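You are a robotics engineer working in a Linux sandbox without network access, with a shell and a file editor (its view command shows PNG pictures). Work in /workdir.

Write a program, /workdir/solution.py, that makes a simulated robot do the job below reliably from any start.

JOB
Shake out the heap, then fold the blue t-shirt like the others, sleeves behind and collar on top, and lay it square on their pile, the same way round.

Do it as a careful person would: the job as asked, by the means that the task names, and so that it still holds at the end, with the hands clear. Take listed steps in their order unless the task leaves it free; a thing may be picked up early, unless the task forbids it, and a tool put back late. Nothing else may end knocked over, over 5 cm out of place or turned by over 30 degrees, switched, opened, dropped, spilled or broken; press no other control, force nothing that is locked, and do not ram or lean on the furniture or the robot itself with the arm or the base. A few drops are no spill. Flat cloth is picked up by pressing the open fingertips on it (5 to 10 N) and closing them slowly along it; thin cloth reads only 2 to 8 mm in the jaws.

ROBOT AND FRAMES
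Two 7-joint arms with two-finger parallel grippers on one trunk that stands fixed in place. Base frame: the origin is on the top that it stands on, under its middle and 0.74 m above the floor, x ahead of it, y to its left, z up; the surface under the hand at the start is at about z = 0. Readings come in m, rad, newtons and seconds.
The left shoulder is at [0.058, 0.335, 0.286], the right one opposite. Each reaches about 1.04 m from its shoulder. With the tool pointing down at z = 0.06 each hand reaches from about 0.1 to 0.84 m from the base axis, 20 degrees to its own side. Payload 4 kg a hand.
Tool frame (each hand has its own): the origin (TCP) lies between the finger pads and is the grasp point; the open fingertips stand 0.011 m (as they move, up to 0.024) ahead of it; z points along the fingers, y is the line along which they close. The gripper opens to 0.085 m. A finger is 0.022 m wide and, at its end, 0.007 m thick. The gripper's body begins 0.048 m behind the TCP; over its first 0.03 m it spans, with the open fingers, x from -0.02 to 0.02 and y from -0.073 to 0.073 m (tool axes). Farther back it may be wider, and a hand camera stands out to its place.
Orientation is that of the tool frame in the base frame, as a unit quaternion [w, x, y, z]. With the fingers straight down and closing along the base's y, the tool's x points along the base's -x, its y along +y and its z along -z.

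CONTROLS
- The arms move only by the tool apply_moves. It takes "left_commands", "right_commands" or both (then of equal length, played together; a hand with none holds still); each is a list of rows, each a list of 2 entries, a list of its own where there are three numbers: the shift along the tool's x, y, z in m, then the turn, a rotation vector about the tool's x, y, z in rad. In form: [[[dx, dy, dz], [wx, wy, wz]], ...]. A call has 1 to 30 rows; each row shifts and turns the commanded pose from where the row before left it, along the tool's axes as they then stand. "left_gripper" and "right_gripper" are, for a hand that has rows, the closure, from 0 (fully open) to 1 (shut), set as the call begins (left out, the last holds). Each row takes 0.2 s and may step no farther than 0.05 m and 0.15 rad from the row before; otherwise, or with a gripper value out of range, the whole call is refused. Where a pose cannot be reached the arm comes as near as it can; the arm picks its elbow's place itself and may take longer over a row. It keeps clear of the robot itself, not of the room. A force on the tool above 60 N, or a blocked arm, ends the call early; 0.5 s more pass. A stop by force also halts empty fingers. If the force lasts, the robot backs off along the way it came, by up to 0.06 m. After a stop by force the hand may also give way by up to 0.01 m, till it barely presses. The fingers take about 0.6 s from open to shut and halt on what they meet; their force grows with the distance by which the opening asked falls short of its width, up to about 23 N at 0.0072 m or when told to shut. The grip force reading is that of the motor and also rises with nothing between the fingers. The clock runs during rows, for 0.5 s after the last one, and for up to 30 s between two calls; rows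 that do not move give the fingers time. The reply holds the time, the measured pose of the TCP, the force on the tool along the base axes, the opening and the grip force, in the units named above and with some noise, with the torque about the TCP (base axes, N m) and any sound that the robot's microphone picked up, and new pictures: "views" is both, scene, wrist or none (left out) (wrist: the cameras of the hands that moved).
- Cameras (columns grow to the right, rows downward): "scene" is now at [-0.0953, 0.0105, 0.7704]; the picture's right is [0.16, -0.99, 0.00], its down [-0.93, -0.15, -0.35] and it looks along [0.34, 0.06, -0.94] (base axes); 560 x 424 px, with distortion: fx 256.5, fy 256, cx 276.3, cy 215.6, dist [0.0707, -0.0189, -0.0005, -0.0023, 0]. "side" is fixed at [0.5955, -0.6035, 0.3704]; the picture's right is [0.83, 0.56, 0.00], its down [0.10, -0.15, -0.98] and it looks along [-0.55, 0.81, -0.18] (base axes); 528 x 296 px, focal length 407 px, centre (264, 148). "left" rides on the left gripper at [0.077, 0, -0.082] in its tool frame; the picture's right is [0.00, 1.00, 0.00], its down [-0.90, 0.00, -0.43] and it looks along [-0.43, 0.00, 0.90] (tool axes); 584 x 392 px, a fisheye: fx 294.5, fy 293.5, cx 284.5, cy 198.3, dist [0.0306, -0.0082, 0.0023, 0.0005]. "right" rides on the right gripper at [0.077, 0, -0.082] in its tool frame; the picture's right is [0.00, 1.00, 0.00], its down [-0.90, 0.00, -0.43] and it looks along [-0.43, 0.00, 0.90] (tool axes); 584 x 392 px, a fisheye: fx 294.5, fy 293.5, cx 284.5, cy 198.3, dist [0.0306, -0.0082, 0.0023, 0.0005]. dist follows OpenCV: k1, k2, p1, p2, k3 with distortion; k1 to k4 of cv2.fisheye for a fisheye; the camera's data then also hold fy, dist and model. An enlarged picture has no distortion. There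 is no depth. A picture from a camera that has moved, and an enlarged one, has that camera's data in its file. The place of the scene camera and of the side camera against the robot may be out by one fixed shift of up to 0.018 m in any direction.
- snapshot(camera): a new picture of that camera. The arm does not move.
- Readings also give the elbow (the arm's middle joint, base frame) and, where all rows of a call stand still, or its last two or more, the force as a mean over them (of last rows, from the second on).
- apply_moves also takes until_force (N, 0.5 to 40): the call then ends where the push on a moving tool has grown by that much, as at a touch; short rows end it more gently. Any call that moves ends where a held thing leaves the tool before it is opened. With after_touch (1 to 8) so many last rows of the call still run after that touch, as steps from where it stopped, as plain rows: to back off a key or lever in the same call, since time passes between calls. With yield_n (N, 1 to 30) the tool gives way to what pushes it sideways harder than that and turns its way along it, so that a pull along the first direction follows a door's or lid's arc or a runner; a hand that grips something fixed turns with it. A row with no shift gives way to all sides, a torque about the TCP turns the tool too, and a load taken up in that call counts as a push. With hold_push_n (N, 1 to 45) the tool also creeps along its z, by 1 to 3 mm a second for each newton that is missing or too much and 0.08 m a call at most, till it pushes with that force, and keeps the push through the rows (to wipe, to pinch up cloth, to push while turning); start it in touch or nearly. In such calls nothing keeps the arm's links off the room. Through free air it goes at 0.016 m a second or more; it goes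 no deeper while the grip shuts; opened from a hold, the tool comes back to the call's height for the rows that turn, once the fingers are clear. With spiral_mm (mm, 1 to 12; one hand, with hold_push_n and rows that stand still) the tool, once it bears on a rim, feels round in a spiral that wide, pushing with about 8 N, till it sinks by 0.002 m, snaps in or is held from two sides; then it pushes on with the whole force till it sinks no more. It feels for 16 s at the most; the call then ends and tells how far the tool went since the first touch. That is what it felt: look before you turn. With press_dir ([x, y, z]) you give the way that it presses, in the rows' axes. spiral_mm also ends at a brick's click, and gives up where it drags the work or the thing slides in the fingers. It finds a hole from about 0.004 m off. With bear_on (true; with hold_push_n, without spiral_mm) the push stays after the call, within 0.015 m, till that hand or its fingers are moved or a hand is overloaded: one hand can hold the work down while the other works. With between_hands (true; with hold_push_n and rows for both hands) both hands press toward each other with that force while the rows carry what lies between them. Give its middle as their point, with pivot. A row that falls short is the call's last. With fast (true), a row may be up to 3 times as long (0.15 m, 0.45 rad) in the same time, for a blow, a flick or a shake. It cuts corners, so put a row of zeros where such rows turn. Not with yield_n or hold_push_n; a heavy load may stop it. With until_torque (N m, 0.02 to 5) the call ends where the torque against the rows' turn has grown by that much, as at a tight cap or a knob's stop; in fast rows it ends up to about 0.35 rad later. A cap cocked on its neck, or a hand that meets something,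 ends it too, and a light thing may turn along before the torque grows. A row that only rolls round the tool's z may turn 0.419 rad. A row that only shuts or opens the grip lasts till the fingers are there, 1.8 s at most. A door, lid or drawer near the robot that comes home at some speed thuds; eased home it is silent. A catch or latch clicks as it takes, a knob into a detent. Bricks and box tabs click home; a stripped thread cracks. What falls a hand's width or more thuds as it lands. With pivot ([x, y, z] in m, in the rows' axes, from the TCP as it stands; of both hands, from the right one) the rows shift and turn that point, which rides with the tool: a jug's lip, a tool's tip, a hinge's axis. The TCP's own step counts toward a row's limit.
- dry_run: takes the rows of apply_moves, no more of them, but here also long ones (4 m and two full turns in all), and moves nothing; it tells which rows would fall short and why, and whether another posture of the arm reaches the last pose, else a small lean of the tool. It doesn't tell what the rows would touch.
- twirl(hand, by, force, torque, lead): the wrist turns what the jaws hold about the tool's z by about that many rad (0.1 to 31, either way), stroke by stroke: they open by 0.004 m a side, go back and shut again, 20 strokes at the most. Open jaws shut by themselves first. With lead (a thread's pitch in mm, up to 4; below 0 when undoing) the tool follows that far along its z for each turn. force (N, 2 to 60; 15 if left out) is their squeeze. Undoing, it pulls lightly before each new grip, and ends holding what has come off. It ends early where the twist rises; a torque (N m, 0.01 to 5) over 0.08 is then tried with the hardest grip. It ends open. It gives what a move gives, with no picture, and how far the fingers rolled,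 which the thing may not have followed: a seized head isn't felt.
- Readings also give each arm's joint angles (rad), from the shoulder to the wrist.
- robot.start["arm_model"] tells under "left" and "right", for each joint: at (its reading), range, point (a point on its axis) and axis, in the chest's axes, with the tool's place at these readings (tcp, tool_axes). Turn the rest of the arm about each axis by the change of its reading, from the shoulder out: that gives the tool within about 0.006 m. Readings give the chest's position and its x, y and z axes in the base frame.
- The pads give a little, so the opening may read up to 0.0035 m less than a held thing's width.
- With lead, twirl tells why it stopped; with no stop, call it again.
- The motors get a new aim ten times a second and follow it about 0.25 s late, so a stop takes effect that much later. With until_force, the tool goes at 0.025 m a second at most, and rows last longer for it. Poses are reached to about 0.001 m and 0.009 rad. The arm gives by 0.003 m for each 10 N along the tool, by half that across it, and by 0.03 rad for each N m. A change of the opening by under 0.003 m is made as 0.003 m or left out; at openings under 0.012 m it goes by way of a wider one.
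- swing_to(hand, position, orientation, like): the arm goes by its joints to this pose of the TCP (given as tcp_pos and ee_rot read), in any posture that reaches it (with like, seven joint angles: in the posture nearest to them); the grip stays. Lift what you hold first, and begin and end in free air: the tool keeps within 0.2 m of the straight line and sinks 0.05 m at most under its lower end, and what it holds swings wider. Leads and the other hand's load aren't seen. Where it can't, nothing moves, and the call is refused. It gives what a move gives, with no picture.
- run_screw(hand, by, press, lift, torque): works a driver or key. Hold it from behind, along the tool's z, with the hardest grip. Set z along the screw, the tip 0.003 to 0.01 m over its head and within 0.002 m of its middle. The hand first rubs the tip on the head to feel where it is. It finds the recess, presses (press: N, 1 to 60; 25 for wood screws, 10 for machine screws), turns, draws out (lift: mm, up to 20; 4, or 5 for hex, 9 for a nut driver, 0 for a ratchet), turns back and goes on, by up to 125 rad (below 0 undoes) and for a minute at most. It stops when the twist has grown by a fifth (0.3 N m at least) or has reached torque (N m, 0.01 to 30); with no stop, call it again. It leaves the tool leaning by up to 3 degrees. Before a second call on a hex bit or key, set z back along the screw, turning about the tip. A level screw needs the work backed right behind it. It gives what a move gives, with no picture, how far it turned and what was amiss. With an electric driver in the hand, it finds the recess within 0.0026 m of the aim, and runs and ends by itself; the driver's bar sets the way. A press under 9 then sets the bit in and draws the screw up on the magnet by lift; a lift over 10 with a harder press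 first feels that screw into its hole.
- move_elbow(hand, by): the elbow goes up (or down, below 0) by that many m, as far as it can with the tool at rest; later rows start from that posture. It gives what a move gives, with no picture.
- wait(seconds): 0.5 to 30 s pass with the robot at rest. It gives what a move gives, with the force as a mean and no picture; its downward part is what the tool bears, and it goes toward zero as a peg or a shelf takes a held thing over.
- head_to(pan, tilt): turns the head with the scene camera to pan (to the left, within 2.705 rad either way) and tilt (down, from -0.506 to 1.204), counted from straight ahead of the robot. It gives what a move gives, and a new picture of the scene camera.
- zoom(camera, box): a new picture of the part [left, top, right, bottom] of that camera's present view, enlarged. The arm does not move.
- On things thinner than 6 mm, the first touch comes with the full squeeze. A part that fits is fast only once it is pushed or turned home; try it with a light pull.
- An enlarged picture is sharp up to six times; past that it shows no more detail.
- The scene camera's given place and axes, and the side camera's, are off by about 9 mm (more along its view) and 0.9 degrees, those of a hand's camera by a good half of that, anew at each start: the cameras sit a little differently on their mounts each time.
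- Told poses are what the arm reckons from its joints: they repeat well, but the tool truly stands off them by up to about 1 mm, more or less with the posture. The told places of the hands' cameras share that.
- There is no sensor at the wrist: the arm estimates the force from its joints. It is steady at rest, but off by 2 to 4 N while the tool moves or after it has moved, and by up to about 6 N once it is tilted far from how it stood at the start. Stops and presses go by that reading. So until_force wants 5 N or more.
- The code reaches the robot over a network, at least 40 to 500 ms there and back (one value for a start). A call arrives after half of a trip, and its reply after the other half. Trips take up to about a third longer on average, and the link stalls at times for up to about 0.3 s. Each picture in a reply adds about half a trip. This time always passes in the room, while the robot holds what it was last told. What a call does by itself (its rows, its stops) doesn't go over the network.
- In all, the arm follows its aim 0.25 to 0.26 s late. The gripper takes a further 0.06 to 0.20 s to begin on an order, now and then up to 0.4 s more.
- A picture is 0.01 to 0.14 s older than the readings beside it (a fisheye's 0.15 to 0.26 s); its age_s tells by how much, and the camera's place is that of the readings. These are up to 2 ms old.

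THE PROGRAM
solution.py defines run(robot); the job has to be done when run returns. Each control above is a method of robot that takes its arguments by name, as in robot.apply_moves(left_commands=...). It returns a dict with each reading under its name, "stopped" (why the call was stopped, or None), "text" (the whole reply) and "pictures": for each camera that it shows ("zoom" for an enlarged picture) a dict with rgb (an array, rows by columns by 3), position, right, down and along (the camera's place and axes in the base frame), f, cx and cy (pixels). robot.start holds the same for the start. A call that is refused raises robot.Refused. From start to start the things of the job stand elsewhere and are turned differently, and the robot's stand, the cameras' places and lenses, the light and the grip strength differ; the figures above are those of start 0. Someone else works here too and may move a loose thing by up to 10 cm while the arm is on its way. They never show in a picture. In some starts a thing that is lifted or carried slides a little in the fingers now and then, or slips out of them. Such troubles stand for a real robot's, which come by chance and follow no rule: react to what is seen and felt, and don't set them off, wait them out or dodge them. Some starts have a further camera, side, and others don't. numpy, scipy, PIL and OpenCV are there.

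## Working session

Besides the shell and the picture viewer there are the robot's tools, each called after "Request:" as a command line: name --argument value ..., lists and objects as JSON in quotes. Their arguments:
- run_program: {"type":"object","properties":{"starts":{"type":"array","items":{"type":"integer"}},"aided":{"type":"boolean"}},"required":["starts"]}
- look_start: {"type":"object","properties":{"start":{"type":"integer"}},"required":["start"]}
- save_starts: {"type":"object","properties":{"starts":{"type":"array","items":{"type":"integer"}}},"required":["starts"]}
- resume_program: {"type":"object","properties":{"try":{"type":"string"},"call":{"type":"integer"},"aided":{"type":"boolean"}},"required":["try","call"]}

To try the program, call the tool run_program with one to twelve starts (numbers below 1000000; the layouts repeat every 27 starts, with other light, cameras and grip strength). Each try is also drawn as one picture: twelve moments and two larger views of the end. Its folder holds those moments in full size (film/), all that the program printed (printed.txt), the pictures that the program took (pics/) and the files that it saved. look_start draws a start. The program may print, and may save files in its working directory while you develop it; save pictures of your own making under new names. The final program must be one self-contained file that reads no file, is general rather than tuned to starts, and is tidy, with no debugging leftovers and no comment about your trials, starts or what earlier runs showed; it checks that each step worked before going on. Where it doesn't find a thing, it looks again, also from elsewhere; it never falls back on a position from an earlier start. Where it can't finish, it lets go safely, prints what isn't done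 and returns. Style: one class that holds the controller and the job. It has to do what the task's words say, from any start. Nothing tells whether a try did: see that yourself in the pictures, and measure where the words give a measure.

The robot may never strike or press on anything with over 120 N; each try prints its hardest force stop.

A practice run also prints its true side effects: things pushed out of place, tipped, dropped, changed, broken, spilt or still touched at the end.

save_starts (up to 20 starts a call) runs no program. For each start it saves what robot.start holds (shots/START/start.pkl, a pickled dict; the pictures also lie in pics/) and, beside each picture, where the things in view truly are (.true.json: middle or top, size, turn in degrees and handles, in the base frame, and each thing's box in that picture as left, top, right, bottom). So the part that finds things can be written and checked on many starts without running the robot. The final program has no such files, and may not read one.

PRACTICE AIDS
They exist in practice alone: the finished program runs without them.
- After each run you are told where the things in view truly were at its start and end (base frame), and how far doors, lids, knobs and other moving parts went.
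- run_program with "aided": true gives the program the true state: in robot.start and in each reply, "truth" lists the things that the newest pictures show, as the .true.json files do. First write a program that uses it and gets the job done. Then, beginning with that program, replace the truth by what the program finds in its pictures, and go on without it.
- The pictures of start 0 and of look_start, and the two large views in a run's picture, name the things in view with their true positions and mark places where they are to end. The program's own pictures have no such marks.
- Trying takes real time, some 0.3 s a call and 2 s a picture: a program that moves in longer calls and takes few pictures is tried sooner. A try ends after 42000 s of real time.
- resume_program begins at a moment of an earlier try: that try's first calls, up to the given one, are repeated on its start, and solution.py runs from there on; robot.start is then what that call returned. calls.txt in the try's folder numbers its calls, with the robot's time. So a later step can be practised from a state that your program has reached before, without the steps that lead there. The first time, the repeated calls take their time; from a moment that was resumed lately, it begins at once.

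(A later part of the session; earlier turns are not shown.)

```bash
cd /workdir/dev; cat dbg.py x2.py build.sh all2.sh t_bench.py t_show.py t_pk.py t_true.py t_trail.py; grep -n "PILES" -A12 mock2.py | head -40
```

```text
import os, sys, time, pickle


class Dev(ShirtFolder):
    def __init__(self, robot):
        super().__init__(robot)
        self.st = int(os.environ.get('ST') or os.getcwd().split('start')[-1].split('_')[0])
        self.n, self.t0, self.truth = 0, time.time(), robot.start.get('truth') or []
        self.logf = open(os.environ.get('LOG', 'log.txt'), 'w'); self.k = 0; self.story = []; self.out = os.environ.get('OUT', '')

    def log(self, *a):
        print(*a, file=self.logf, flush=True)

    def thing(self, word):
        return next((t for t in self.truth if word in t['name']), None)

    def call(self, control, **kw):
        t = time.time(); self.n += 1
        try:
            out = super().call(control, **kw)
        except Blocked as e:
            self.log(self.n, control, 'REFUSED', e); raise
        rows = max([len(v) for k, v in kw.items() if k.endswith('commands')] or [0])
        who = '<'.join([f.name for f in __import__('traceback').extract_stack()[-2::-1] if f.name not in ('move', 'travel', 'call')][:3])
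        self.log('%d %s[%s] %s clock %s real %.0f/%.0f %s' % (self.n, control, rows or '', who, out.get('clock'), time.time() - t, time.time() - self.t0, 'STOP ' + out['stopped'] if out.get('stopped') else ''))
        if 'left_tcp_pos' in out and control in ('apply_moves', 'swing_to'):
            for h in HANDS:
                if h + '_commands' in kw or kw.get('hand') == h:
                    w = self.here(h)
                    self.log('    ', h[0], 'tip', w[:3].round(4).tolist(), 'yaw/lean', w[3:6].round(2).tolist(), 'F', out[h + '_force'], 'gap', out[h + '_finger_gap'], out[h + '_finger_force'], np.round(out[h + '_joint angles'], 1).tolist())
        for l in out['text'].split('\n'):
            if not l.startswith(('clock', 'left_', 'right_', 'chest', 'head pan', 'left joints', 'right joints', 'taken')) and 'cy of its own' not in l and l != out.get('stopped'): self.log('     |', l)
        if out.get('truth'):
            self.truth = [t for t in self.truth if t['name'] not in [u['name'] for u in out['truth']]] + out['truth']
            t = self.thing('blue t')
            line = str((t['own_corners'], t['neck'], t['lies_open'], t['top_z'])) if t else ''
            if line != getattr(self, 'tline', ''): self.log('     T', line)
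            self.tline = line
        return out

    def explain(self, plan):
        T = plan.terms ** 2; n = (T.shape[1] - 25) // len(plan.hands); o = {}
        for i, h in enumerate(plan.hands):
            t = T[:, i * n:(i + 1) * n]; k = 0
            for name, m in (('pos', 3), ('lean', 3), ('toe', 1), ('yaw', 1), ('lev', 1), ('roll', 2), ('lim', 7), ('sing', 2), ('floor', 22), ('steep', 1), ('body', 18), ('self', 10)):
                v = t[:, k:k + m].sum(1); k += m
                if v.sum() > 4: o[h[0] + name] = '%d@%d' % (v.sum(), np.searchsorted(plan.keys, v.argmax()))
        v = T[:, -22:].sum(1)
        if v.sum() > 3: o['arms'] = '%d@%d' % (v.sum(), np.searchsorted(plan.keys, v.argmax()))
        o['smooth'] = round(plan.cost - T.sum()); return o

    def easiest(self, drafts, things):
        t = time.time(); plan = super().easiest(drafts, things)
        self.log('  PLAN cost %.0f strain %.1f handicap %.0f' % (plan.cost, plan.strain, plan.handicap), sys._getframe(1).f_code.co_name, 'of', len(drafts), '%.1fs' % (time.time() - t), 'clear' if plan.clear else 'NOTCLEAR', self.explain(plan))
        self.log('  DENSE', sys._getframe(1).f_code.co_name, *self.dense(plan))
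        return plan

    def dense(self, plan):
        J = {h: np.concatenate([np.linspace(p, q, 5, endpoint=False) for p, q in zip(a.joints, a.joints[1:])]) for h, a in plan.arms.items()}
        B = [self.posture(h, J[h] if h in J else self.joints(h)[None]).balls for h in HANDS]
        D = (length(B[0][:, :, None] - B[1][:, None]) - ARM_RADII[:, None] - ARM_RADII).min((1, 2))
        return round(float(D.min()), 3), int(np.searchsorted(plan.keys, D.argmin() / 5)), len(plan.keys)

    def follow(self, plan, first, last, **options):
        who = sys._getframe(1).f_code.co_name
        if who in ('tuck', 'stack', 'lay_out') and 'views' not in options: options['views'] = 'both'
        if who == 'let_go' and 'gap' in options and sys._getframe(2).f_code.co_name != 'lay_out': options['views'] = 'wrist'
        reply = super().follow(plan, first, last, **options)
        miss = max(length(self.pose(h)[0] - a.tcp[plan.keys[last]]) for h, a in plan.arms.items())
        drift = max(np.abs(self.joints(h) - a.joints[plan.keys[last]]).max() for h, a in plan.arms.items())
        if miss > 0.005 or drift > 0.35: self.log('  MISS %.3f drift %.2f' % (miss, drift), {h: a.joints[plan.keys[last]].round(1).tolist() for h, a in plan.arms.items()})
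        return reply

    def find_basin(self, picture, near, radius):
        score, basin = super().find_basin(picture, near, radius); t = self.thing('basin')
        self.log('  BASIN', picture['camera'], radius, '%.4f' % score, basin.centre.round(3), round(np.degrees(basin.angle)), t and (t['centre'], t['yaw']))
        return score, basin

    def find_print(self, *a):
        found = super().find_print(*a)
        if sys._getframe(1).f_code.co_name == 'front_shows': self.log('  PRINT', found)
        return found

    def look(self, *a, **k):
        shirt = super().look(*a, **k)
        if shirt is None: self.log('  LOOK none'); return None
        self.k += 1
        self.log('  LOOK', self.k, 'share %.2f' % shirt.share, 'emblem', shirt.emblem, self.thing('blue t'))
        self.save()
        pickle.dump(dict(picture=shirt.picture, overview=shirt.overview, rim=shirt.rim, mount=self.mount, table=self.table, pile=self.pile, basin=self.basin, truth=self.truth, n=self.n), open(self.out + 'look%02d.pkl' % self.k, 'wb'))
        return shirt

    def squared(self, shirt, angle):
        """The rectangle that the folded shirt fills, facing about that way, with the collar's rise included."""
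        near = box_distance(box(shirt.points.mean(0), 0, (0.3, 0.3)), shirt.places) < 0
        window = np.ix_(near.any(1), near.any(0))
        shape = self.best_rectangle(2.0 * shirt.mask[window] - 1, shirt.places[window], shirt.points.mean(0),
                                    angle + np.radians(np.arange(-14, 14.1, 1)))
        return box(placed(shape, (COLLAR_RISE / 2, 0)), shape.angle, shape.half + (COLLAR_RISE / 2, 0))

    def next_steps(self, shirt, done):
        steps = super().next_steps(shirt, done)
        m, fr = self.fit_front(shirt) if shirt.emblem is not None else (1, None)
        self.log('  FRONT %.4f' % m, fr)
        if fr and m < 0.009: self.log('  FLANKS', [self.flank(shirt, fr, s).round(3).tolist() for s in (1, -1)])
        h = self.fit_hem(shirt); self.log('  HEM %.4f' % h[0], h[1])
        self.story.append('%.2f/%.0f/%.2f/%.0f' % (shirt.share, 1000 * min(m, 0.099), fr.filled if fr else 0, 1000 * min(h[0], 0.099)))
        if steps[0][0] == self.stack: self.story.append(str((2 * self.squared(shirt, fr.angle).half).round(3)))
        if time.time() - self.t0 > self.limit and steps[0][0] not in (self.tuck, self.stack) or getattr(self, 'fetched', 0): raise Unfinished('time')
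        return steps

    limit, force_fetch = 1e9, 0

    def attempt(self, step, *a):
        self.log('  STEP', step.__name__); self.story.append(step.__name__.split('_')[-1]); self.stop_after = getattr(self, 'stop_after', 0)
        ok = super().attempt(step, *a)
        if step == self.fetch and self.stop_after: self.fetched = 1
        return ok

    def lies_on_pile(self, shirt):
        ok = super().lies_on_pile(shirt); p = local(self.pile, shirt.rim)
        self.story.append('on pile %s %s %s look %d' % (ok, p.min(0).round(3), p.max(0).round(3), self.k)); self.log('  ONPILE', self.k)
        if time.time() - self.t0 < self.force_fetch: self.stop_after = 1; return False
        return True if self.limit < 1e9 else ok

    def park(self):
        e = sys.exc_info()[1]
        if e: self.log('  SETBACK', e); self.story.append(str(e)[:40])
        super().park()

    def save(self):
        pickle.dump({k: v for k, v in vars(self).items() if k not in ('robot', 'logf', 'state', 'truth')}, open(self.out + 'self.pkl', 'wb'))


def run(robot):
    f = Dev(robot)
    try:
        trial(f, robot)
    except Exception as e:
        import traceback; f.log(traceback.format_exc()); print('ERR', repr(e)[:150], traceback.extract_tb(e.__traceback__)[-1].lineno)
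    print('real', round(time.time() - f.t0), 'clock', f.state['clock'])


def trial(f, robot):
    f.limit = 9000
    try:
        f.work()
    finally:
        print(f.story); f.log(f.story)
#!/bin/bash
cd /workdir/dev; cat src/[a-f]_*.py > /workdir/solution.py
for n in "$@"; do cat $n >> /workdir/solution.py; done
#!/bin/bash
export OMP_NUM_THREADS=1 OPENBLAS_NUM_THREADS=1
one(){ for st in "$@"; do out=$(python3 mock2.py $st | grep -E "ERR|^\[" | sed -E 's/[0-9.]+\/[0-9]+\/[0-9.]+\/[0-9]+ //g; s/on pile [^,]*,//' | tr -d "',"); echo "$st $(grep 'PLAN cost' /tmp/mock$st.txt | grep -v close_ups | awk '{printf "%s:%s%s ",substr($8,1,3),$3,($12=="clear"?"":"!")}') short $(grep -c SHORT /tmp/mock$st.txt) miss $(grep -c MISS /tmp/mock$st.txt) $(grep LAID /tmp/mock$st.txt | sed -n 2p) $out"; done; }
A=($@); [ $# = 0 ] && A=(0 1 2 3 4 5 6 7 8 9 10 11 12 13 14 15 16 17 18 19 20 21 22 24 25); n=$(( (${#A[@]}+1)/2 ))
one ${A[@]:0:$n} > /tmp/o1 & one ${A[@]:$n} > /tmp/o2; wait; cat /tmp/o1 /tmp/o2
from t_st import *
from multiprocessing import Pool
HALF=float(sys.argv[1]); V=eval(sys.argv[2]) if len(sys.argv)>2 else {}
CASES=[(st,a) for st in eval(os.environ.get("L","(8,10,12,21,0,4,19,3,9,13)")) for a in eval(os.environ.get("A","(75,124)"))]
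def dense_gap(f,plan):
    J={h:np.concatenate([np.linspace(p,q,5,endpoint=False) for p,q in zip(a.joints,a.joints[1:])]) for h,a in plan.arms.items()}
    B=[f.posture(h,J[h]).balls for h in HANDS]; D=(length(B[0][:,:,None]-B[1][:,None])-ARM_RADII[:,None]-ARM_RADII).min((1,2))
    return round(float(D.min()),3),int(np.searchsorted(plan.keys,D.argmin()/5))
def one(c):
    f=make(c[0]); __import__("load").__dict__.update(V); t=time.time(); plan,over=f.stacking_plan(np.array([0.39,0.0]),np.radians(c[1]),HALF)
    k=plan.keys[4]; cam=[round(float(SIDE[h]*plan.arms[h].axes[k,:2,0]@unit(np.radians(c[1]+90)))) for h in HANDS]
    line=plan.routes['left'][:,:2]-plan.routes['right'][:,:2]; N=len(line); line/=length(line)[:,None]
    roll=np.array([SIDE[h]*-(plan.arms[h].axes[:N,:2,2]*line).sum(1) for h in HANDS]); d=roll-roll[:,k:k+1]; r=lambda x:np.round(x,2).tolist()
    jump=max(np.abs(np.diff(a.joints[plan.keys[2]:plan.keys[-3]+1],axis=0)).max() for a in plan.arms.values())
    return round(plan.cost),'%.0fs'%(time.time()-t),dense_gap(f,plan),cam,r(roll[:,k]),'top',r(d[:,plan.keys[5]]),'min',r(d[:,plan.keys[5]:plan.keys[over+1]].min(1)),'touch',r(d[:,plan.keys[over+1]]),'dev',[(1000*turned((a.tcp[i]+TCP_TO_TIP*a.axes[i,:,2]-plan.routes[h][i,:3])[:2],-f.pile.angle)).round().astype(int).tolist() for i in [plan.keys[over+1]] for h,a in plan.arms.items()],'over',over,Dev0.explain(f,plan)
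if __name__=='__main__':
    t=time.time(); R=Pool(2).map(one,CASES)
    for c,r in zip(CASES,R): print(c,*r)
    print('sum',sum(r[0] for r in R),'%.0fs'%(time.time()-t))
from t_st import *
st,ang,half=int(sys.argv[1]),float(sys.argv[2]),float(sys.argv[3]); f=make(st); __import__("load").__dict__.update(eval(sys.argv[4]) if len(sys.argv)>4 else {})
plan,over=f.stacking_plan(np.array([0.39,0.0]),np.radians(ang),half); N=len(plan.routes['left']); r=lambda x,n=2:np.round(x,n).tolist()
print('cost',round(plan.cost),'over',over,'pile',f.pile.centre,round(np.degrees(f.pile.angle)))
for i in range(plan.keys[over-2],min(plan.keys[over+10]+1,len(plan.arms['left'].tcp))):
    B=[plan.arms[h].balls[i] for h in HANDS]; D=length(B[0][:,None]-B[1])-ARM_RADII[:,None]-ARM_RADII; s=''
    for h in HANDS:
        a=plan.arms[h]; tip=a.tcp[i]+TCP_TO_TIP*a.axes[i,:,2]
        s+=' %s %s lean %s yaw %.2f j %s'%(h[0],r(np.r_[local(f.pile,tip[:2]),tip[2]],3),r(turned(-a.axes[i,:2,2],-f.pile.angle)),wrap(2*(bearing(a.axes[i,:,1])-f.pile.angle))/2,r(a.joints[i],1))
    print(plan.keys.index(i)-over if i in plan.keys else ' ','gap %.3f'%D.min(),s)
from load import *
run=sys.argv[1]; ims=[]
for st in map(int,sys.argv[2].split(',')):
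    f=folder(st); N=sorted(glob.glob(f'/workdir/runs/{run}_start{st}/look*.pkl')); d=pickle.load(open(N[-1],'rb')); f.mount=d['mount']; p=d['pile']
    T={t['name']:t for t in d['truth']}
    if '-v' in sys.argv:
        for n,t in T.items(): print(st,n,{k:v for k,v in t.items() if k not in('name',)})
    b=[t for n,t in T.items() if 'blue' in n][0]
    print(st,'pile',p.centre.round(3),round(np.degrees(p.angle),1),p.half.round(3),'corners',local(p,np.array(b['own_corners'])[:,:2]).round(3).tolist(),'neck',local(p,np.array(b['neck'][:2])).round(3),'top',b['top_z'],'open',b['lies_open'])
    col,s,pl=f.top_view(d['picture'],box(p.centre,p.angle,(0.16,0.16)),0.0008,0.055); im=show(col*s[...,None]+128*~s[...,None])
    for m,c in ((0,(0,0,255)),(0.025,(0,255,0))):
        h=(np.array([0.0945,0.1145])+m)/0.0008; cv2.rectangle(im,tuple((200-h).astype(int).tolist()),tuple((200+h).astype(int).tolist()),c,1)
    cv2.putText(im,str(st),(3,14),0,0.5,(0,0,255),1); ims.append(im)
while len(ims)%4: ims.append(ims[0]*0)
cv2.imwrite('/tmp/a.png',np.vstack([np.hstack(ims[i:i+4]) for i in range(0,len(ims),4)]))
from load import *
run=sys.argv[1]; E=[]
for fn in sorted(glob.glob(f'/workdir/runs/{run}_start*')):
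    N=[n for n in sorted(glob.glob(fn+'/look*.pkl'))]; D=[pickle.load(open(n,'rb')) for n in N]
    for d in D:
        T={t['name']:t for t in d['truth']}; b=T['blue t-shirt']
        if b['centre'][0]>0.05: continue
        y=T['folded yellow t-shirt']; P=box(y['centre'][:2],np.radians(y['yaw']+90),(0.1145,0.0945)); p=d['pile']; P.angle=p.angle+wrap(2*(P.angle-p.angle))/2
        e=[*local(P,p.centre)*1000,np.degrees(p.angle-P.angle)]; E.append(e)
        c=local(P,np.array(b['corners'])[:,:2]); r=local(P,d['rim']); 
        print(fn[-3:],'pile err',np.round(e,1),'size',y['size'],'corners',(1000*c[np.lexsort((c[:,1],c[:,0]>0))]).round().astype(int).tolist(),'neck',(1000*local(P,np.array(b['neck'][:2]))).round(),'rim',(1000*r.min(0)).round(),(1000*r.max(0)).round(),'top',b['top_z'])
print(np.mean(E,0),np.std(E,0))
from load import *
import re
run=sys.argv[1]
for d_ in sorted(glob.glob(f'/workdir/runs/{run}_start*')):
    st=int(d_.split('start')[-1]); L=open(d_+'/log.txt').read().split('\n')
    if len(sys.argv)>2 and str(st) not in sys.argv[2]: continue
    idx=[i for i,l in enumerate(L) if 'STEP stack' in l]
    if not idx: continue
    p=pickle.load(open(sorted(glob.glob(d_+'/look*.pkl'))[-1],'rb'))['pile']; print(st,L[0][:80],'pile',p.centre.round(2),round(np.degrees(p.angle)))
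    tips={}; lean={}
    for l in L[idx[0]:]:
        if 'ONPILE' in l: break
        m=re.match(r'\s+([lr]) tip (\[.*?\]) yaw/lean (\[.*?\])',l)
        if m: tips[m[1]]=np.array(eval(m[2])); lean[m[1]]=turned(eval(m[3])[1:],-p.angle)
        if l.startswith('     T ') and len(tips)==2:
            c,n,_,_=eval(l[7:]); P=np.array(c+[n]); q=lambda x:str((1000*np.r_[local(p,x[:2]),x[2]]).round().astype(int).tolist()).replace(' ','')
            if length(tips['l'][:2]-p.centre)<0.2: print('   ',q(tips['l']),q(tips['r']),lean['l'].round(2),lean['r'].round(2),'hem',q(P[0]),q(P[1]),'sl',q(P[2]),q(P[3]),'neck',q(P[4]))
4:PILES={8:(-0.116,0.479,56),10:(-0.129,0.444,45),11:(-0.231,0.361,11),12:(-0.093,0.446,45),14:(-0.148,0.414,78),15:(-0.124,0.427,46),17:(-0.093,0.193,39),18:(-0.155,0.251,52),20:(-0.166,0.408,56),21:(-0.1,0.456,66),23:(-0.153,0.409,74),26:(-0.178,0.151,67),22:(-0.202,0.333,36),1:(-0.128,0.451,43),4:(-0.103,0.446,16),0:(-0.156,0.427,14),2:(-0.12,0.454,40),3:(-0.17,0.233,60),5:(-0.187,0.243,29),6:(-0.251,0.175,42),7:(-0.113,0.171,22),9:(-0.131,0.165,80),13:(-0.251,0.255,25),16:(-0.189,0.276,52),19:(-0.211,0.121,114),24:(-0.096,0.179,24),25:(-0.171,0.402,73)}
5-def rd(b):
6-    p={k:np.array(v) if isinstance(v,list) else v for k,v in json.load(open(b+'.json')).items()}; p['rgb']=cv2.imread(b+'.png')[:,:,::-1].copy(); return p
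7-class M(Mock):
8-    """pictures of run 007 where there are any"""
9-    def __init__(s,st):
10-        super().__init__(st); s.pan=0; s.gap={h:0.085 for h in s.arm}; s.w={h:0 for h in s.arm}
11-        N=[n[:-4] for n in sorted(glob.glob(f'/workdir/runs/007_start{st if st in (27,34,36,127,52,33) else 27}/pics/*.png')) if '/000' not in n]
12-        Z=[n for n in N if n.endswith('zoom')]; S=[n for n in N if n.endswith('scene')]; bef=lambda z:[x for x in S if x<z][-1]
13-        s.P=dict(front=rd(bef(Z[0])),zf=rd(Z[0]),back=rd(bef(Z[1])),zb=rd(Z[1]),**{h:[rd(n) for n in N if n.endswith(h)][:2] for h in s.arm})
14-    def rep(s,txt=''):
15-        o=super().rep(txt)
16-        for h in s.arm: o[h+'_finger_gap']=max(s.gap[h],0.004); o[h+'_force']=[0,0,7]
--
46:            s.park(); s.table=box(*L['table']); x,y,a=PILES.get(st%27,(L['table'][0][0]-0.22,L['table'][0][1]+0.27,10+st*37%90)); s.pile=box((x,y),np.radians(a),(0.11,0.089),0.04); s.pile_view=dict(pan=2,tilt=1.2)
47-            s.show(L['heap']+ns['turned'](unit(np.arange(0,6.28,0.2))*[0.078,0.115],L['table'][1]+np.pi/4))
48-        def find_basin(s,pic,near,r): return (1,box(*L['basin'],0.085)) if r>0.2 else (1,box(s.basin.centre,s.basin.angle,BASIN_HALF,0.085))
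49-        def close_ups(s,*a):
50-            p=super().close_ups(*a); return p if s.poly is None else []
51-        def front_shows(s,by_hem):
52-            super().front_shows(by_hem)
53-            if not by_hem: s.first=bool(int(os.environ.get('FACE',st%2))); return s.first
54-            return not s.first
55-        def let_go(s,plan,*args):
56-            a,b=(s.here(h) for h in HANDS); super().let_go(plan,*args)
57-            if sys._getframe(1).f_code.co_name!='lay_out': return
58-            d=bearing(a[:2]-b[:2])+np.pi/2; back=plan.arms['left'].tcp[plan.keys[3]][:2]-a[:2]
```

```bash
cd /workdir/dev; export OMP_NUM_THREADS=1; ./build.sh dbg.py x2.py; python3 t_pk.py 022 223,229,233,234,240,242,235,222,220,237,224,230; python3 t_true.py 022; python3 t_trail.py 022 237,224,230,220,223
```

```text
223 pile [-0.128  0.161] 22.5 [0.111 0.088] corners [[0.08, 0.024], [0.046, -0.03], [0.014, -0.028], [0.022, 0.003]] neck [ 0.09  -0.005] top 0.082 open 0.28
229 pile [-0.249  0.249] 26.5 [0.111 0.089] corners [[0.077, 0.028], [0.072, -0.056], [0.026, -0.025], [0.013, 0.007]] neck [ 0.089 -0.011] top 0.08 open 0.28
233 pile [-0.09   0.182] 39.0 [0.11  0.089] corners [[0.081, 0.024], [0.046, -0.092], [0.031, -0.043], [0.025, 0.012]] neck [ 0.098 -0.01 ] top 0.083 open 0.28
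234 pile [-0.159  0.241] 52.0 [0.11  0.089] corners [[0.072, 0.019], [0.073, -0.046], [0.029, -0.004], [0.037, 0.022]] neck [ 0.091 -0.018] top 0.082 open 0.27
240 pile [-0.097  0.169] 24.0 [0.111 0.089] corners [[0.07, 0.029], [0.077, -0.053], [0.014, 0.024], [0.021, -0.019]] neck [ 0.089 -0.01 ] top 0.078 open 0.27
242 pile [-0.181  0.149] 66.5 [0.11  0.089] corners [[0.061, 0.02], [0.077, -0.043], [0.019, -0.022], [0.011, -0.01]] neck [ 0.088 -0.008] top 0.084 open 0.28
235 pile [-0.209  0.124] 113.0 [0.111 0.087] corners [[0.075, 0.043], [0.053, -0.075], [0.032, -0.042], [0.03, 0.008]] neck [ 0.093 -0.   ] top 0.079 open 0.28
222 pile [-0.246  0.174] 41.0 [0.11  0.089] corners [[0.078, 0.039], [0.036, -0.065], [-0.003, -0.045], [-0.001, -0.012]] neck [ 0.078 -0.016] top 0.084 open 0.26
220 pile [-0.101  0.452] 15.5 [0.11  0.089] corners [[0.086, 0.042], [0.075, -0.023], [0.047, -0.011], [0.021, 0.011]] neck [0.095 0.013] top 0.082 open 0.28
237 pile [-0.089  0.46 ] 66.0 [0.11  0.087] corners [[0.089, 0.055], [0.078, -0.091], [0.027, -0.016], [0.03, 0.017]] neck [ 0.094 -0.007] top 0.079 open 0.28
224 pile [-0.137  0.471] 55.5 [0.11  0.089] corners [[0.085, 0.06], [0.079, -0.048], [0.041, -0.002], [0.039, 0.036]] neck [ 0.097 -0.001] top 0.078 open 0.29
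230 pile [-0.131  0.425] 77.5 [0.11  0.087] corners [[0.071, 0.057], [0.089, -0.078], [0.032, -0.021], [0.036, 0.026]] neck [ 0.092 -0.002] top 0.085 open 0.29
220 pile err [ 2.2  2.5 -0.5] size [0.189, 0.229, 0.021] corners [[-112, -78], [-104, 93], [96, -81], [89, 101]] neck [98. 15.] rim [-114.  -89.] [110. 101.] top 0.082
222 pile err [ 4.2 -0.7  0. ] size [0.189, 0.229, 0.021] corners [[-125, -82], [-111, 89], [69, -102], [89, 79]] neck [ 82. -17.] rim [-127. -103.] [103.  90.] top 0.084
223 pile err [-0.2 -4.4  0.5] size [0.189, 0.229, 0.021] corners [[-119, -93], [-111, 84], [80, -103], [82, 86]] neck [89. -8.] rim [-125. -105.] [100.  83.] top 0.082
224 pile err [ 4.7  0.7 -0.5] size [0.189, 0.229, 0.021] corners [[-111, -76], [-100, 89], [81, -115], [88, 103]] neck [102.  -1.] rim [-109. -116.] [114.  95.] top 0.078
229 pile err [1.7 2.  0.5] size [0.189, 0.229, 0.021] corners [[-114, -83], [-108, 92], [80, -96], [88, 89]] neck [90. -9.] rim [-121.  -99.] [101.  95.] top 0.08
230 pile err [ 0.6 -1.7 -0.5] size [0.189, 0.229, 0.021] corners [[-114, -84], [-110, 82], [81, -107], [77, 105]] neck [93. -5.] rim [-118. -116.] [100. 101.] top 0.085
233 pile err [ 0.4 -1.7  0. ] size [0.189, 0.229, 0.021] corners [[-114, -85], [-99, 86], [87, -99], [91, 84]] neck [ 99. -12.] rim [-123. -109.] [106.  86.] top 0.083
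234 pile err [-0.4  0.1  0. ] size [0.189, 0.229, 0.021] corners [[-117, -78], [-109, 85], [81, -103], [88, 80]] neck [ 90. -18.] rim [-122. -109.] [98. 85.] top 0.082
235 pile err [-0.4 -0.9 -0. ] size [0.189, 0.229, 0.021] corners [[-118, -79], [-109, 89], [83, -101], [80, 95]] neck [93. -1.] rim [-123. -103.] [98. 93.] top 0.079
237 pile err [ 0.2 -8.3 -1. ] size [0.189, 0.229, 0.021] corners [[-112, -88], [-108, 78], [72, -121], [84, 89]] neck [ 94. -17.] rim [-122. -127.] [102.  77.] top 0.079
240 pile err [-0.4 -0.3  0. ] size [0.189, 0.229, 0.021] corners [[-120, -83], [-109, 84], [76, -99], [78, 93]] neck [ 88. -11.] rim [-127. -100.] [95. 97.] top 0.078
242 pile err [-1.1 -0.6 -0.5] size [0.189, 0.229, 0.021] corners [[-124, -80], [-113, 88], [71, -103], [83, 86]] neck [ 87. -10.] rim [-130. -100.] [94. 91.] top 0.084
[ 0.96891259 -1.10931743 -0.16666667] [1.80133385 2.76949579 0.42491829]
220 1 apply_moves[2] park<park<survey clock 1.1 real 3/3  pile [-0.1   0.45] 16
    [-79,-48,268] [-54,-154,271] [-0.39  0.17] [-0.01 -0.52] hem [-69,-84,82] [-76,-114,94] sl [-59,-121,130] [-98,-106,145] neck [-19,-74,84]
    [76,67,266] [74,-40,271] [-0.49  0.2 ] [-0.67 -0.47] hem [84,41,78] [59,-9,90] sl [76,-10,129] [49,18,141] neck [116,15,80]
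    [-14,55,159] [-14,-56,160] [-0.56  0.21] [-0.49 -0.52] hem [114,40,42] [91,-21,52] sl [60,-13,46] [36,7,51] neck [125,10,29]
    [-94,57,58] [-93,-57,59] [-0.43  0.14] [-0.26 -0.45] hem [86,42,51] [74,-24,55] sl [47,-11,49] [21,11,52] neck [94,12,43]
    [-123,55,71] [-124,-57,70] [-0.42  0.15] [-0.2  -0.45] hem [86,42,50] [75,-23,54] sl [47,-11,49] [21,11,51] neck [95,13,43]
223 1 apply_moves[2] park<park<survey clock 1.1 real 3/3  pile [-0.13  0.16] 22
    [81,-10,269] [162,-86,269] [-0.3   0.19] [ 0.27 -0.23] hem [82,-50,81] [115,-87,95] sl [122,-70,134] [98,-65,148] neck [149,-4,81]
    [107,55,269] [109,-54,268] [-0.17  0.38] [ 0.12 -0.37] hem [90,27,80] [77,-20,93] sl [92,-11,132] [82,10,147] neck [164,12,82]
    [4,55,173] [4,-55,174] [-0.31  0.35] [ 0.32 -0.33] hem [96,27,45] [61,-29,46] sl [43,-23,57] [31,8,53] neck [126,10,25]
    [-94,56,58] [-94,-56,58] [-0.36  0.29] [ 0.49 -0.17] hem [80,24,49] [45,-29,67] sl [13,-28,58] [22,3,47] neck [90,-5,43]
    [-119,60,71] [-118,-52,70] [-0.37  0.28] [ 0.57 -0.17] hem [80,24,49] [46,-30,66] sl [14,-28,58] [22,3,46] neck [90,-5,43]
224 1 apply_moves[2] park<park<survey clock 1.0 real 2/2  pile [-0.14  0.47] 56
    [-144,-17,270] [-148,-126,271] [-0.03  0.36] [-0.21 -0.36] hem [-158,-35,78] [-141,-113,89] sl [-172,-86,128] [-159,-46,138] neck [-114,-81,80]
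    [70,59,272] [68,-48,271] [-0.39  0.25] [-0.78 -0.26] hem [52,53,76] [58,-38,87] sl [46,-4,129] [55,36,137] neck [88,-7,82]
    [4,54,174] [4,-55,174] [-0.4   0.35] [-0.69 -0.34] hem [107,47,45] [96,-50,43] sl [49,-6,47] [53,33,55] neck [118,-13,24]
    [-95,55,59] [-96,-56,59] [-0.37  0.29] [-0.4 -0.3] hem [84,59,52] [77,-47,53] sl [40,-3,49] [38,36,52] neck [97,-1,44]
    [-124,56,71] [-124,-56,70] [-0.41  0.3 ] [-0.41 -0.29] hem [85,60,52] [79,-48,52] sl [41,-2,48] [39,36,52] neck [97,-1,44]
230 1 apply_moves[2] park<park<survey clock 1.1 real 4/4  pile [-0.13  0.43] 78
    [-115,55,270] [-132,-49,268] [0.03 0.37] [-0.37 -0.31] hem [-131,40,80] [-109,-27,79] sl [-145,-13,140] [-133,25,139] neck [-82,4,84]
    [62,82,272] [65,-23,271] [-0.28  0.21] [-0.77 -0.18] hem [42,83,80] [47,-18,82] sl [50,12,142] [48,59,137] neck [84,29,85]
    [5,54,173] [4,-54,174] [-0.24  0.29] [-0.66 -0.19] hem [105,58,51] [112,-77,33] sl [50,-19,47] [48,33,49] neck [121,-1,27]
    [-93,54,58] [-94,-56,59] [-0.33  0.3 ] [-0.46 -0.29] hem [71,57,65] [89,-78,50] sl [32,-21,48] [36,26,47] neck [92,-2,44]
    [-125,55,71] [-124,-54,71] [-0.39  0.3 ] [-0.44 -0.3 ] hem [71,57,65] [89,-78,50] sl [32,-21,48] [36,26,47] neck [92,-2,44]
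237 1 apply_moves[2] park<park<survey clock 1.1 real 3/3  pile [-0.09  0.46] 66
    [-138,54,268] [-149,-54,270] [-0.05  0.36] [-0.4  -0.33] hem [-163,47,79] [-180,-42,81] sl [-159,-14,146] [-179,18,135] neck [-105,-7,80]
    [54,77,269] [53,-29,269] [-0.29  0.22] [-0.81 -0.17] hem [72,75,79] [78,-44,79] sl [57,10,142] [43,43,129] neck [112,10,85]
    [3,55,172] [4,-56,174] [-0.34  0.37] [-0.81 -0.18] hem [111,51,43] [75,-92,15] sl [30,-18,47] [30,17,46] neck [123,-12,35]
    [-94,58,58] [-94,-57,59] [-0.36  0.29] [-0.48 -0.29] hem [90,54,47] [78,-91,32] sl [27,-16,47] [29,17,49] neck [94,-7,43]
    [-125,56,70] [-124,-56,71] [-0.4   0.29] [-0.46 -0.29] hem [89,55,46] [78,-91,30] sl [27,-16,47] [30,17,48] neck [94,-7,43]
```

View /tmp/a.png

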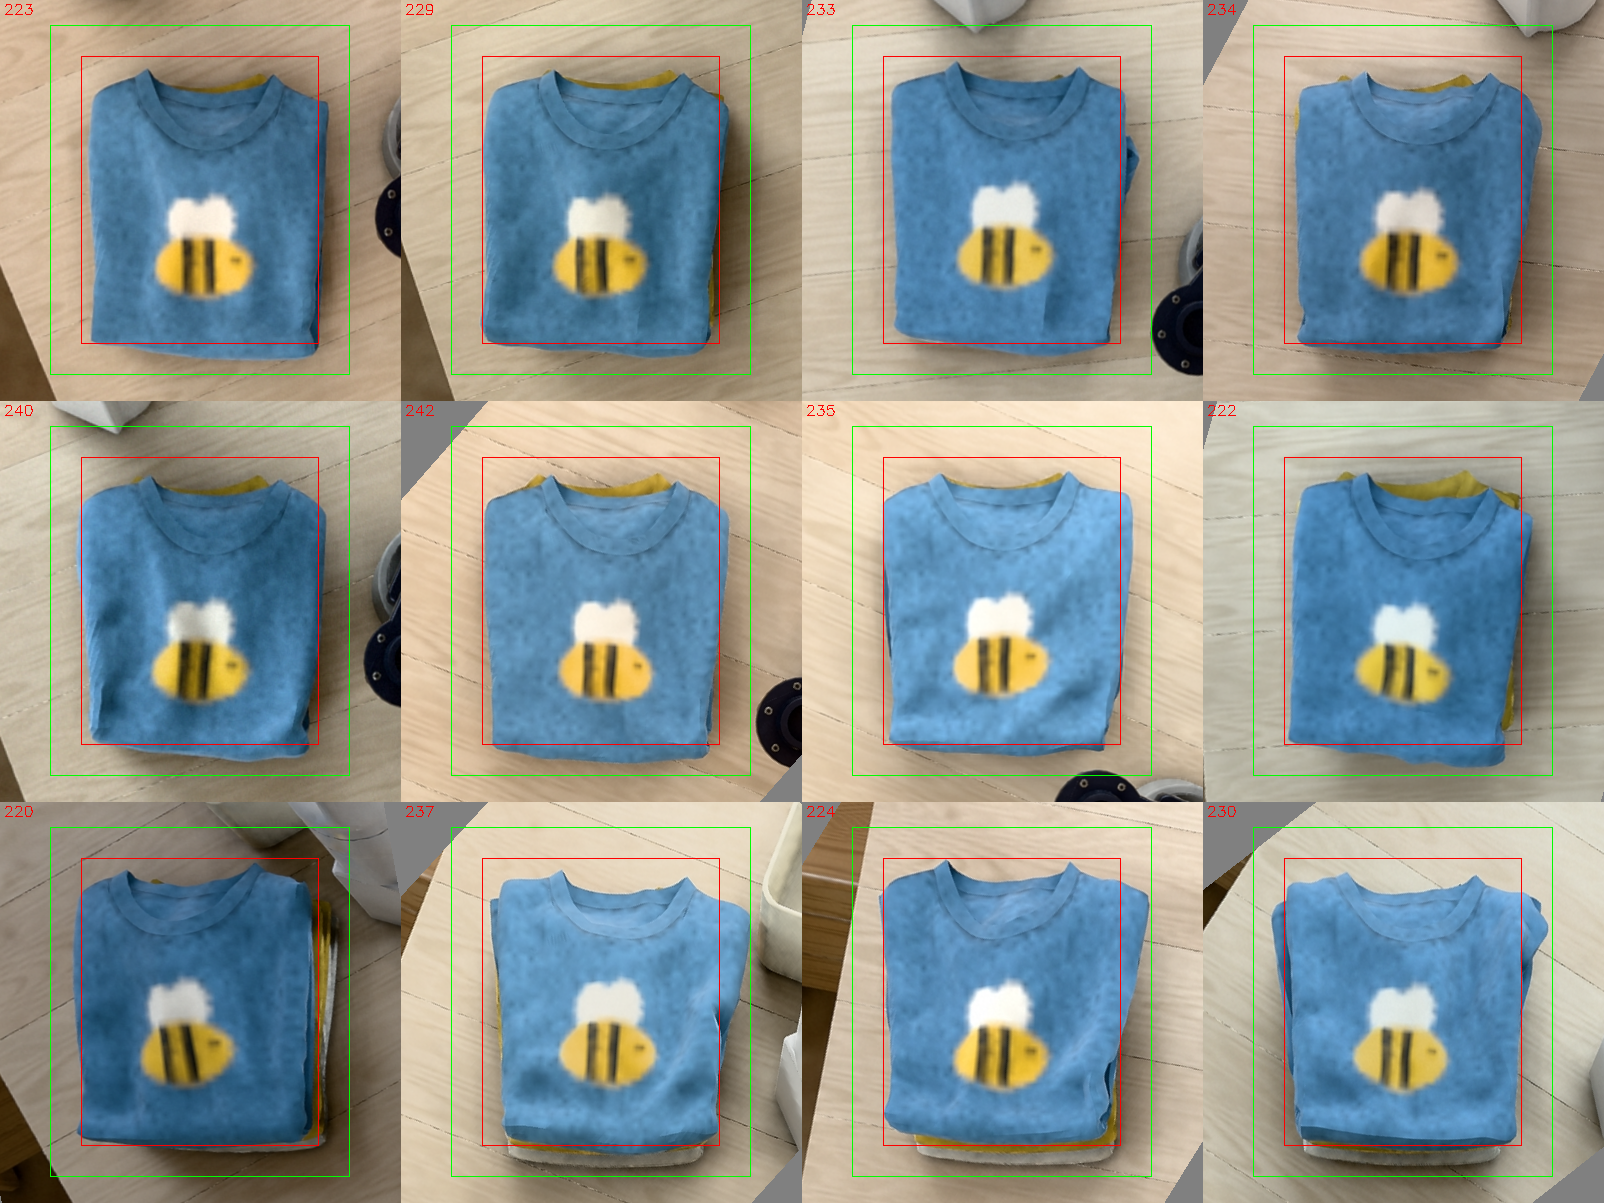

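```bash
cd /workdir/dev; export OMP_NUM_THREADS=1; cat t_st.py | head -30; (python3 t_show.py 21 90 0.056 "dict(SKEWS=(0,))" > /tmp/s1 &  python3 t_show.py 21 90 0.056 "dict(SKEWS=(-0.14,))" > /tmp/s2; wait); cat /tmp/s1 /tmp/s2; python3 - <<'E'
import pickle,numpy as np
s=pickle.load(open('/workdir/shots/0/start.pkl','rb'))
print(np.array(s['arm_model']['left']['range']))
E
```

```text
import os; os.environ['OMP_NUM_THREADS']='1'
from load import *
from mock2 import PILES
exec(open('dbg.py').read().split('def run')[0].replace('class Dev','class Dev0'))
def make(st):
    f=folder(st); L=layout(st); f.table=box(*L['table']); x,y,a=PILES[st]; f.pile=box((x,y),np.radians(a),(0.11,0.089),0.04); f.basin=box((0.26,-0.9),0,BASIN_HALF,0.085); return f
if __name__=='__main__':
  for st in map(int,sys.argv[1].split(',')):
    for ang in (60,110):
        f=make(st); t=time.time(); plan,over=f.stacking_plan(np.array([0.38,0.02]),np.radians(ang),0.066)
        dev={h:(a.tcp+TCP_TO_TIP*a.axes[...,2]-plan.routes[h][:,:3]) for h,a in plan.arms.items()}
        print(st,ang,'cost %.0f'%plan.cost,'%.1fs'%(time.time()-t),plan.clear,'over',over,Dev0.explain(f,plan),'max dev',[length(d).max().round(3) for d in dev.values()],'at trail',[turned(d[plan.keys[over+1],:2],-f.pile.angle).round(3) for d in dev.values()])
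cost 99 over 11 pile [-0.1    0.456] 66
-2 gap 0.053  l [-0.226, -0.154, 0.27] lean [-0.13, 0.35] yaw 0.01 j [2.2, -0.0, -0.4, 2.0, 0.2, 1.5, 0.9] r [-0.221, -0.266, 0.27] lean [0.09, -0.35] yaw 0.03 j [0.6, 0.8, -1.5, 1.4, 0.5, 1.4, 0.7]
  gap 0.013  l [-0.201, -0.053, 0.27] lean [-0.12, 0.36] yaw -0.07 j [2.4, 0.1, -0.5, 1.9, 0.2, 1.5, 0.6] r [-0.205, -0.164, 0.27] lean [-0.02, -0.36] yaw -0.03 j [0.9, 0.8, -1.4, 1.4, 0.6, 1.2, 0.5]
-1 gap 0.022  l [-0.173, 0.043, 0.27] lean [-0.04, 0.35] yaw -0.15 j [2.7, 0.3, -0.6, 1.7, 0.2, 1.6, 0.3] r [-0.187, -0.068, 0.27] lean [-0.19, -0.35] yaw -0.09 j [1.1, 0.8, -1.2, 1.4, 0.7, 1.1, 0.3]
  gap 0.012  l [-0.091, 0.055, 0.271] lean [-0.06, 0.34] yaw -0.11 j [2.8, 0.2, -0.7, 1.7, 0.1, 1.6, 0.1] r [-0.101, -0.056, 0.27] lean [-0.5, -0.29] yaw -0.07 j [1.3, 0.7, -1.0, 1.4, 1.1, 0.9, 0.2]
  gap 0.011  l [-0.014, 0.07, 0.27] lean [-0.15, 0.27] yaw -0.06 j [2.9, 0.2, -0.7, 1.8, -0.0, 1.5, -0.0] r [-0.02, -0.04, 0.27] lean [-0.71, -0.23] yaw 0.00 j [1.4, 0.8, -0.8, 1.4, 1.4, 0.8, 0.0]
0 gap 0.011  l [0.061, 0.077, 0.271] lean [-0.31, 0.22] yaw -0.01 j [2.9, 0.2, -0.8, 1.8, -0.2, 1.4, -0.0] r [0.06, -0.032, 0.27] lean [-0.8, -0.17] yaw 0.00 j [1.5, 0.9, -0.7, 1.2, 1.6, 0.8, 0.0]
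1 gap 0.009  l [0.106, 0.059, 0.237] lean [-0.41, 0.21] yaw -0.02 j [2.9, 0.2, -0.8, 2.0, -0.3, 1.2, 0.0] r [0.106, -0.048, 0.235] lean [-0.84, -0.1] yaw -0.00 j [1.6, 1.0, -0.6, 1.1, 1.7, 0.8, -0.0]
2 gap 0.007  l [0.038, 0.056, 0.2] lean [-0.35, 0.35] yaw -0.00 j [2.9, 0.4, -0.7, 1.9, -0.1, 1.3, 0.0] r [0.038, -0.056, 0.2] lean [-0.82, -0.11] yaw 0.02 j [1.6, 0.9, -0.6, 1.4, 1.8, 0.8, -0.3]
3 gap 0.010  l [-0.013, 0.056, 0.16] lean [-0.35, 0.37] yaw 0.01 j [2.9, 0.5, -0.7, 1.9, -0.1, 1.2, 0.1] r [-0.013, -0.056, 0.16] lean [-0.76, -0.27] yaw 0.08 j [1.5, 0.9, -0.7, 1.6, 2.0, 0.7, -0.5]
4 gap 0.014  l [-0.048, 0.056, 0.12] lean [-0.39, 0.36] yaw 0.02 j [2.8, 0.6, -0.6, 2.0, -0.0, 1.1, 0.2] r [-0.048, -0.056, 0.12] lean [-0.61, -0.36] yaw -0.00 j [1.4, 0.9, -0.7, 1.6, 1.9, 0.5, -0.5]
5 gap 0.019  l [-0.074, 0.057, 0.08] lean [-0.4, 0.33] yaw 0.02 j [2.8, 0.7, -0.6, 2.0, 0.1, 1.0, 0.3] r [-0.074, -0.057, 0.08] lean [-0.56, -0.3] yaw 0.00 j [1.4, 0.9, -0.7, 1.6, 1.7, 0.6, -0.4]
6 gap 0.012  l [-0.095, 0.057, 0.058] lean [-0.36, 0.29] yaw 0.00 j [2.7, 0.7, -0.5, 2.0, 0.1, 0.9, 0.3] r [-0.095, -0.057, 0.058] lean [-0.47, -0.28] yaw -0.02 j [1.4, 1.0, -0.7, 1.6, 1.5, 0.6, -0.2]
7 gap 0.014  l [-0.124, 0.057, 0.071] lean [-0.41, 0.28] yaw 0.02 j [2.6, 0.7, -0.5, 2.0, 0.1, 1.0, 0.4] r [-0.124, -0.057, 0.071] lean [-0.44, -0.28] yaw 0.00 j [1.4, 0.9, -0.8, 1.6, 1.5, 0.6, -0.2]
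8 gap 0.032  l [-0.125, 0.057, 0.13] lean [-0.32, 0.27] yaw -0.02 j [2.7, 0.5, -0.6, 2.0, 0.1, 1.1, 0.4] r [-0.125, -0.057, 0.13] lean [-0.48, -0.31] yaw -0.02 j [1.3, 0.8, -0.8, 1.7, 1.4, 0.6, -0.2]
9 gap 0.014  l [-0.048, 0.056, 0.12] lean [-0.39, 0.36] yaw 0.02 j [2.8, 0.6, -0.6, 2.0, -0.0, 1.1, 0.2] r [-0.048, -0.056, 0.12] lean [-0.61, -0.36] yaw -0.00 j [1.4, 0.9, -0.7, 1.6, 1.9, 0.5, -0.5]
10 gap 0.010  l [-0.013, 0.056, 0.16] lean [-0.35, 0.37] yaw 0.01 j [2.9, 0.5, -0.7, 1.9, -0.1, 1.2, 0.1] r [-0.013, -0.056, 0.16] lean [-0.76, -0.27] yaw 0.08 j [1.5, 0.9, -0.7, 1.6, 2.0, 0.7, -0.5]
cost 79 over 11 pile [-0.1    0.456] 66
-2 gap 0.036  l [-0.226, -0.153, 0.27] lean [-0.11, 0.49] yaw 0.02 j [2.3, 0.1, -0.5, 2.0, 0.3, 1.5, 0.7] r [-0.221, -0.265, 0.27] lean [0.07, -0.21] yaw 0.02 j [0.8, 0.7, -1.3, 1.4, 0.5, 1.4, 0.7]
  gap 0.012  l [-0.204, -0.051, 0.27] lean [-0.07, 0.5] yaw -0.06 j [2.5, 0.2, -0.6, 1.8, 0.3, 1.6, 0.4] r [-0.208, -0.163, 0.27] lean [-0.07, -0.21] yaw -0.04 j [1.0, 0.7, -1.2, 1.3, 0.6, 1.3, 0.5]
-1 gap 0.015  l [-0.173, 0.043, 0.27] lean [-0.01, 0.49] yaw -0.14 j [2.8, 0.4, -0.7, 1.6, 0.3, 1.7, 0.2] r [-0.187, -0.068, 0.27] lean [-0.25, -0.21] yaw -0.10 j [1.3, 0.7, -1.1, 1.3, 0.8, 1.2, 0.3]
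  gap 0.012  l [-0.09, 0.059, 0.27] lean [-0.06, 0.47] yaw -0.11 j [2.9, 0.4, -0.7, 1.6, 0.2, 1.7, 0.0] r [-0.1, -0.052, 0.269] lean [-0.54, -0.15] yaw -0.08 j [1.5, 0.7, -0.9, 1.3, 1.1, 1.0, 0.2]
  gap 0.011  l [-0.011, 0.073, 0.27] lean [-0.23, 0.41] yaw -0.05 j [2.9, 0.4, -0.7, 1.7, -0.0, 1.6, -0.0] r [-0.016, -0.037, 0.27] lean [-0.75, -0.09] yaw -0.01 j [1.6, 0.8, -0.7, 1.3, 1.4, 0.9, 0.0]
0 gap 0.011  l [0.067, 0.079, 0.271] lean [-0.4, 0.36] yaw -0.01 j [2.9, 0.4, -0.8, 1.7, -0.2, 1.5, -0.0] r [0.066, -0.03, 0.27] lean [-0.82, -0.06] yaw -0.02 j [1.6, 0.9, -0.6, 1.1, 1.5, 0.9, 0.1]
1 gap 0.009  l [0.106, 0.058, 0.237] lean [-0.45, 0.33] yaw -0.04 j [2.9, 0.4, -0.8, 1.9, -0.3, 1.3, 0.0] r [0.105, -0.051, 0.235] lean [-0.85, -0.02] yaw 0.00 j [1.6, 1.0, -0.5, 1.0, 1.6, 0.9, -0.0]
2 gap 0.010  l [0.038, 0.056, 0.2] lean [-0.39, 0.44] yaw 0.00 j [2.9, 0.5, -0.7, 1.9, -0.1, 1.3, 0.0] r [0.038, -0.056, 0.2] lean [-0.83, -0.07] yaw 0.02 j [1.6, 0.9, -0.5, 1.3, 1.7, 0.8, -0.3]
3 gap 0.011  l [-0.013, 0.056, 0.16] lean [-0.35, 0.49] yaw 0.01 j [2.9, 0.6, -0.7, 1.8, -0.0, 1.3, 0.1] r [-0.013, -0.056, 0.16] lean [-0.75, -0.18] yaw 0.04 j [1.6, 0.9, -0.6, 1.5, 1.8, 0.7, -0.4]
4 gap 0.012  l [-0.048, 0.056, 0.12] lean [-0.36, 0.5] yaw 0.02 j [2.9, 0.7, -0.6, 1.8, 0.1, 1.3, 0.1] r [-0.048, -0.056, 0.12] lean [-0.65, -0.22] yaw 0.01 j [1.5, 0.9, -0.6, 1.6, 1.7, 0.6, -0.3]
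5 gap 0.012  l [-0.074, 0.057, 0.08] lean [-0.36, 0.46] yaw 0.02 j [2.8, 0.8, -0.6, 1.9, 0.1, 1.2, 0.2] r [-0.074, -0.057, 0.08] lean [-0.57, -0.18] yaw 0.00 j [1.5, 0.9, -0.6, 1.5, 1.5, 0.7, -0.2]
6 gap 0.012  l [-0.095, 0.057, 0.058] lean [-0.33, 0.42] yaw 0.01 j [2.8, 0.8, -0.5, 1.9, 0.2, 1.1, 0.2] r [-0.095, -0.057, 0.058] lean [-0.5, -0.14] yaw -0.01 j [1.5, 1.0, -0.7, 1.5, 1.4, 0.7, -0.1]
7 gap 0.012  l [-0.124, 0.057, 0.071] lean [-0.4, 0.42] yaw 0.02 j [2.7, 0.8, -0.5, 1.8, 0.1, 1.2, 0.3] r [-0.124, -0.057, 0.071] lean [-0.46, -0.14] yaw 0.00 j [1.5, 0.9, -0.7, 1.5, 1.3, 0.8, -0.1]
8 gap 0.023  l [-0.125, 0.057, 0.13] lean [-0.33, 0.42] yaw -0.02 j [2.7, 0.6, -0.6, 1.8, 0.1, 1.3, 0.3] r [-0.125, -0.057, 0.13] lean [-0.49, -0.17] yaw -0.03 j [1.5, 0.8, -0.8, 1.6, 1.3, 0.8, -0.1]
9 gap 0.012  l [-0.048, 0.056, 0.12] lean [-0.36, 0.5] yaw 0.02 j [2.9, 0.7, -0.6, 1.8, 0.1, 1.3, 0.1] r [-0.048, -0.056, 0.12] lean [-0.65, -0.22] yaw 0.01 j [1.5, 0.9, -0.6, 1.6, 1.7, 0.6, -0.3]
10 gap 0.011  l [-0.013, 0.056, 0.16] lean [-0.35, 0.49] yaw 0.01 j [2.9, 0.6, -0.7, 1.8, -0.0, 1.3, 0.1] r [-0.013, -0.056, 0.16] lean [-0.75, -0.18] yaw 0.04 j [1.6, 0.9, -0.6, 1.5, 1.8, 0.7, -0.4]
[[-3.05433  3.05433]
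 [-2.19911  2.19911]
 [-3.05433  3.05433]
 [ 0.03491  2.53073]
 [-3.05433  3.05433]
 [-2.04204  2.04204]
 [-3.05433  3.05433]]
```

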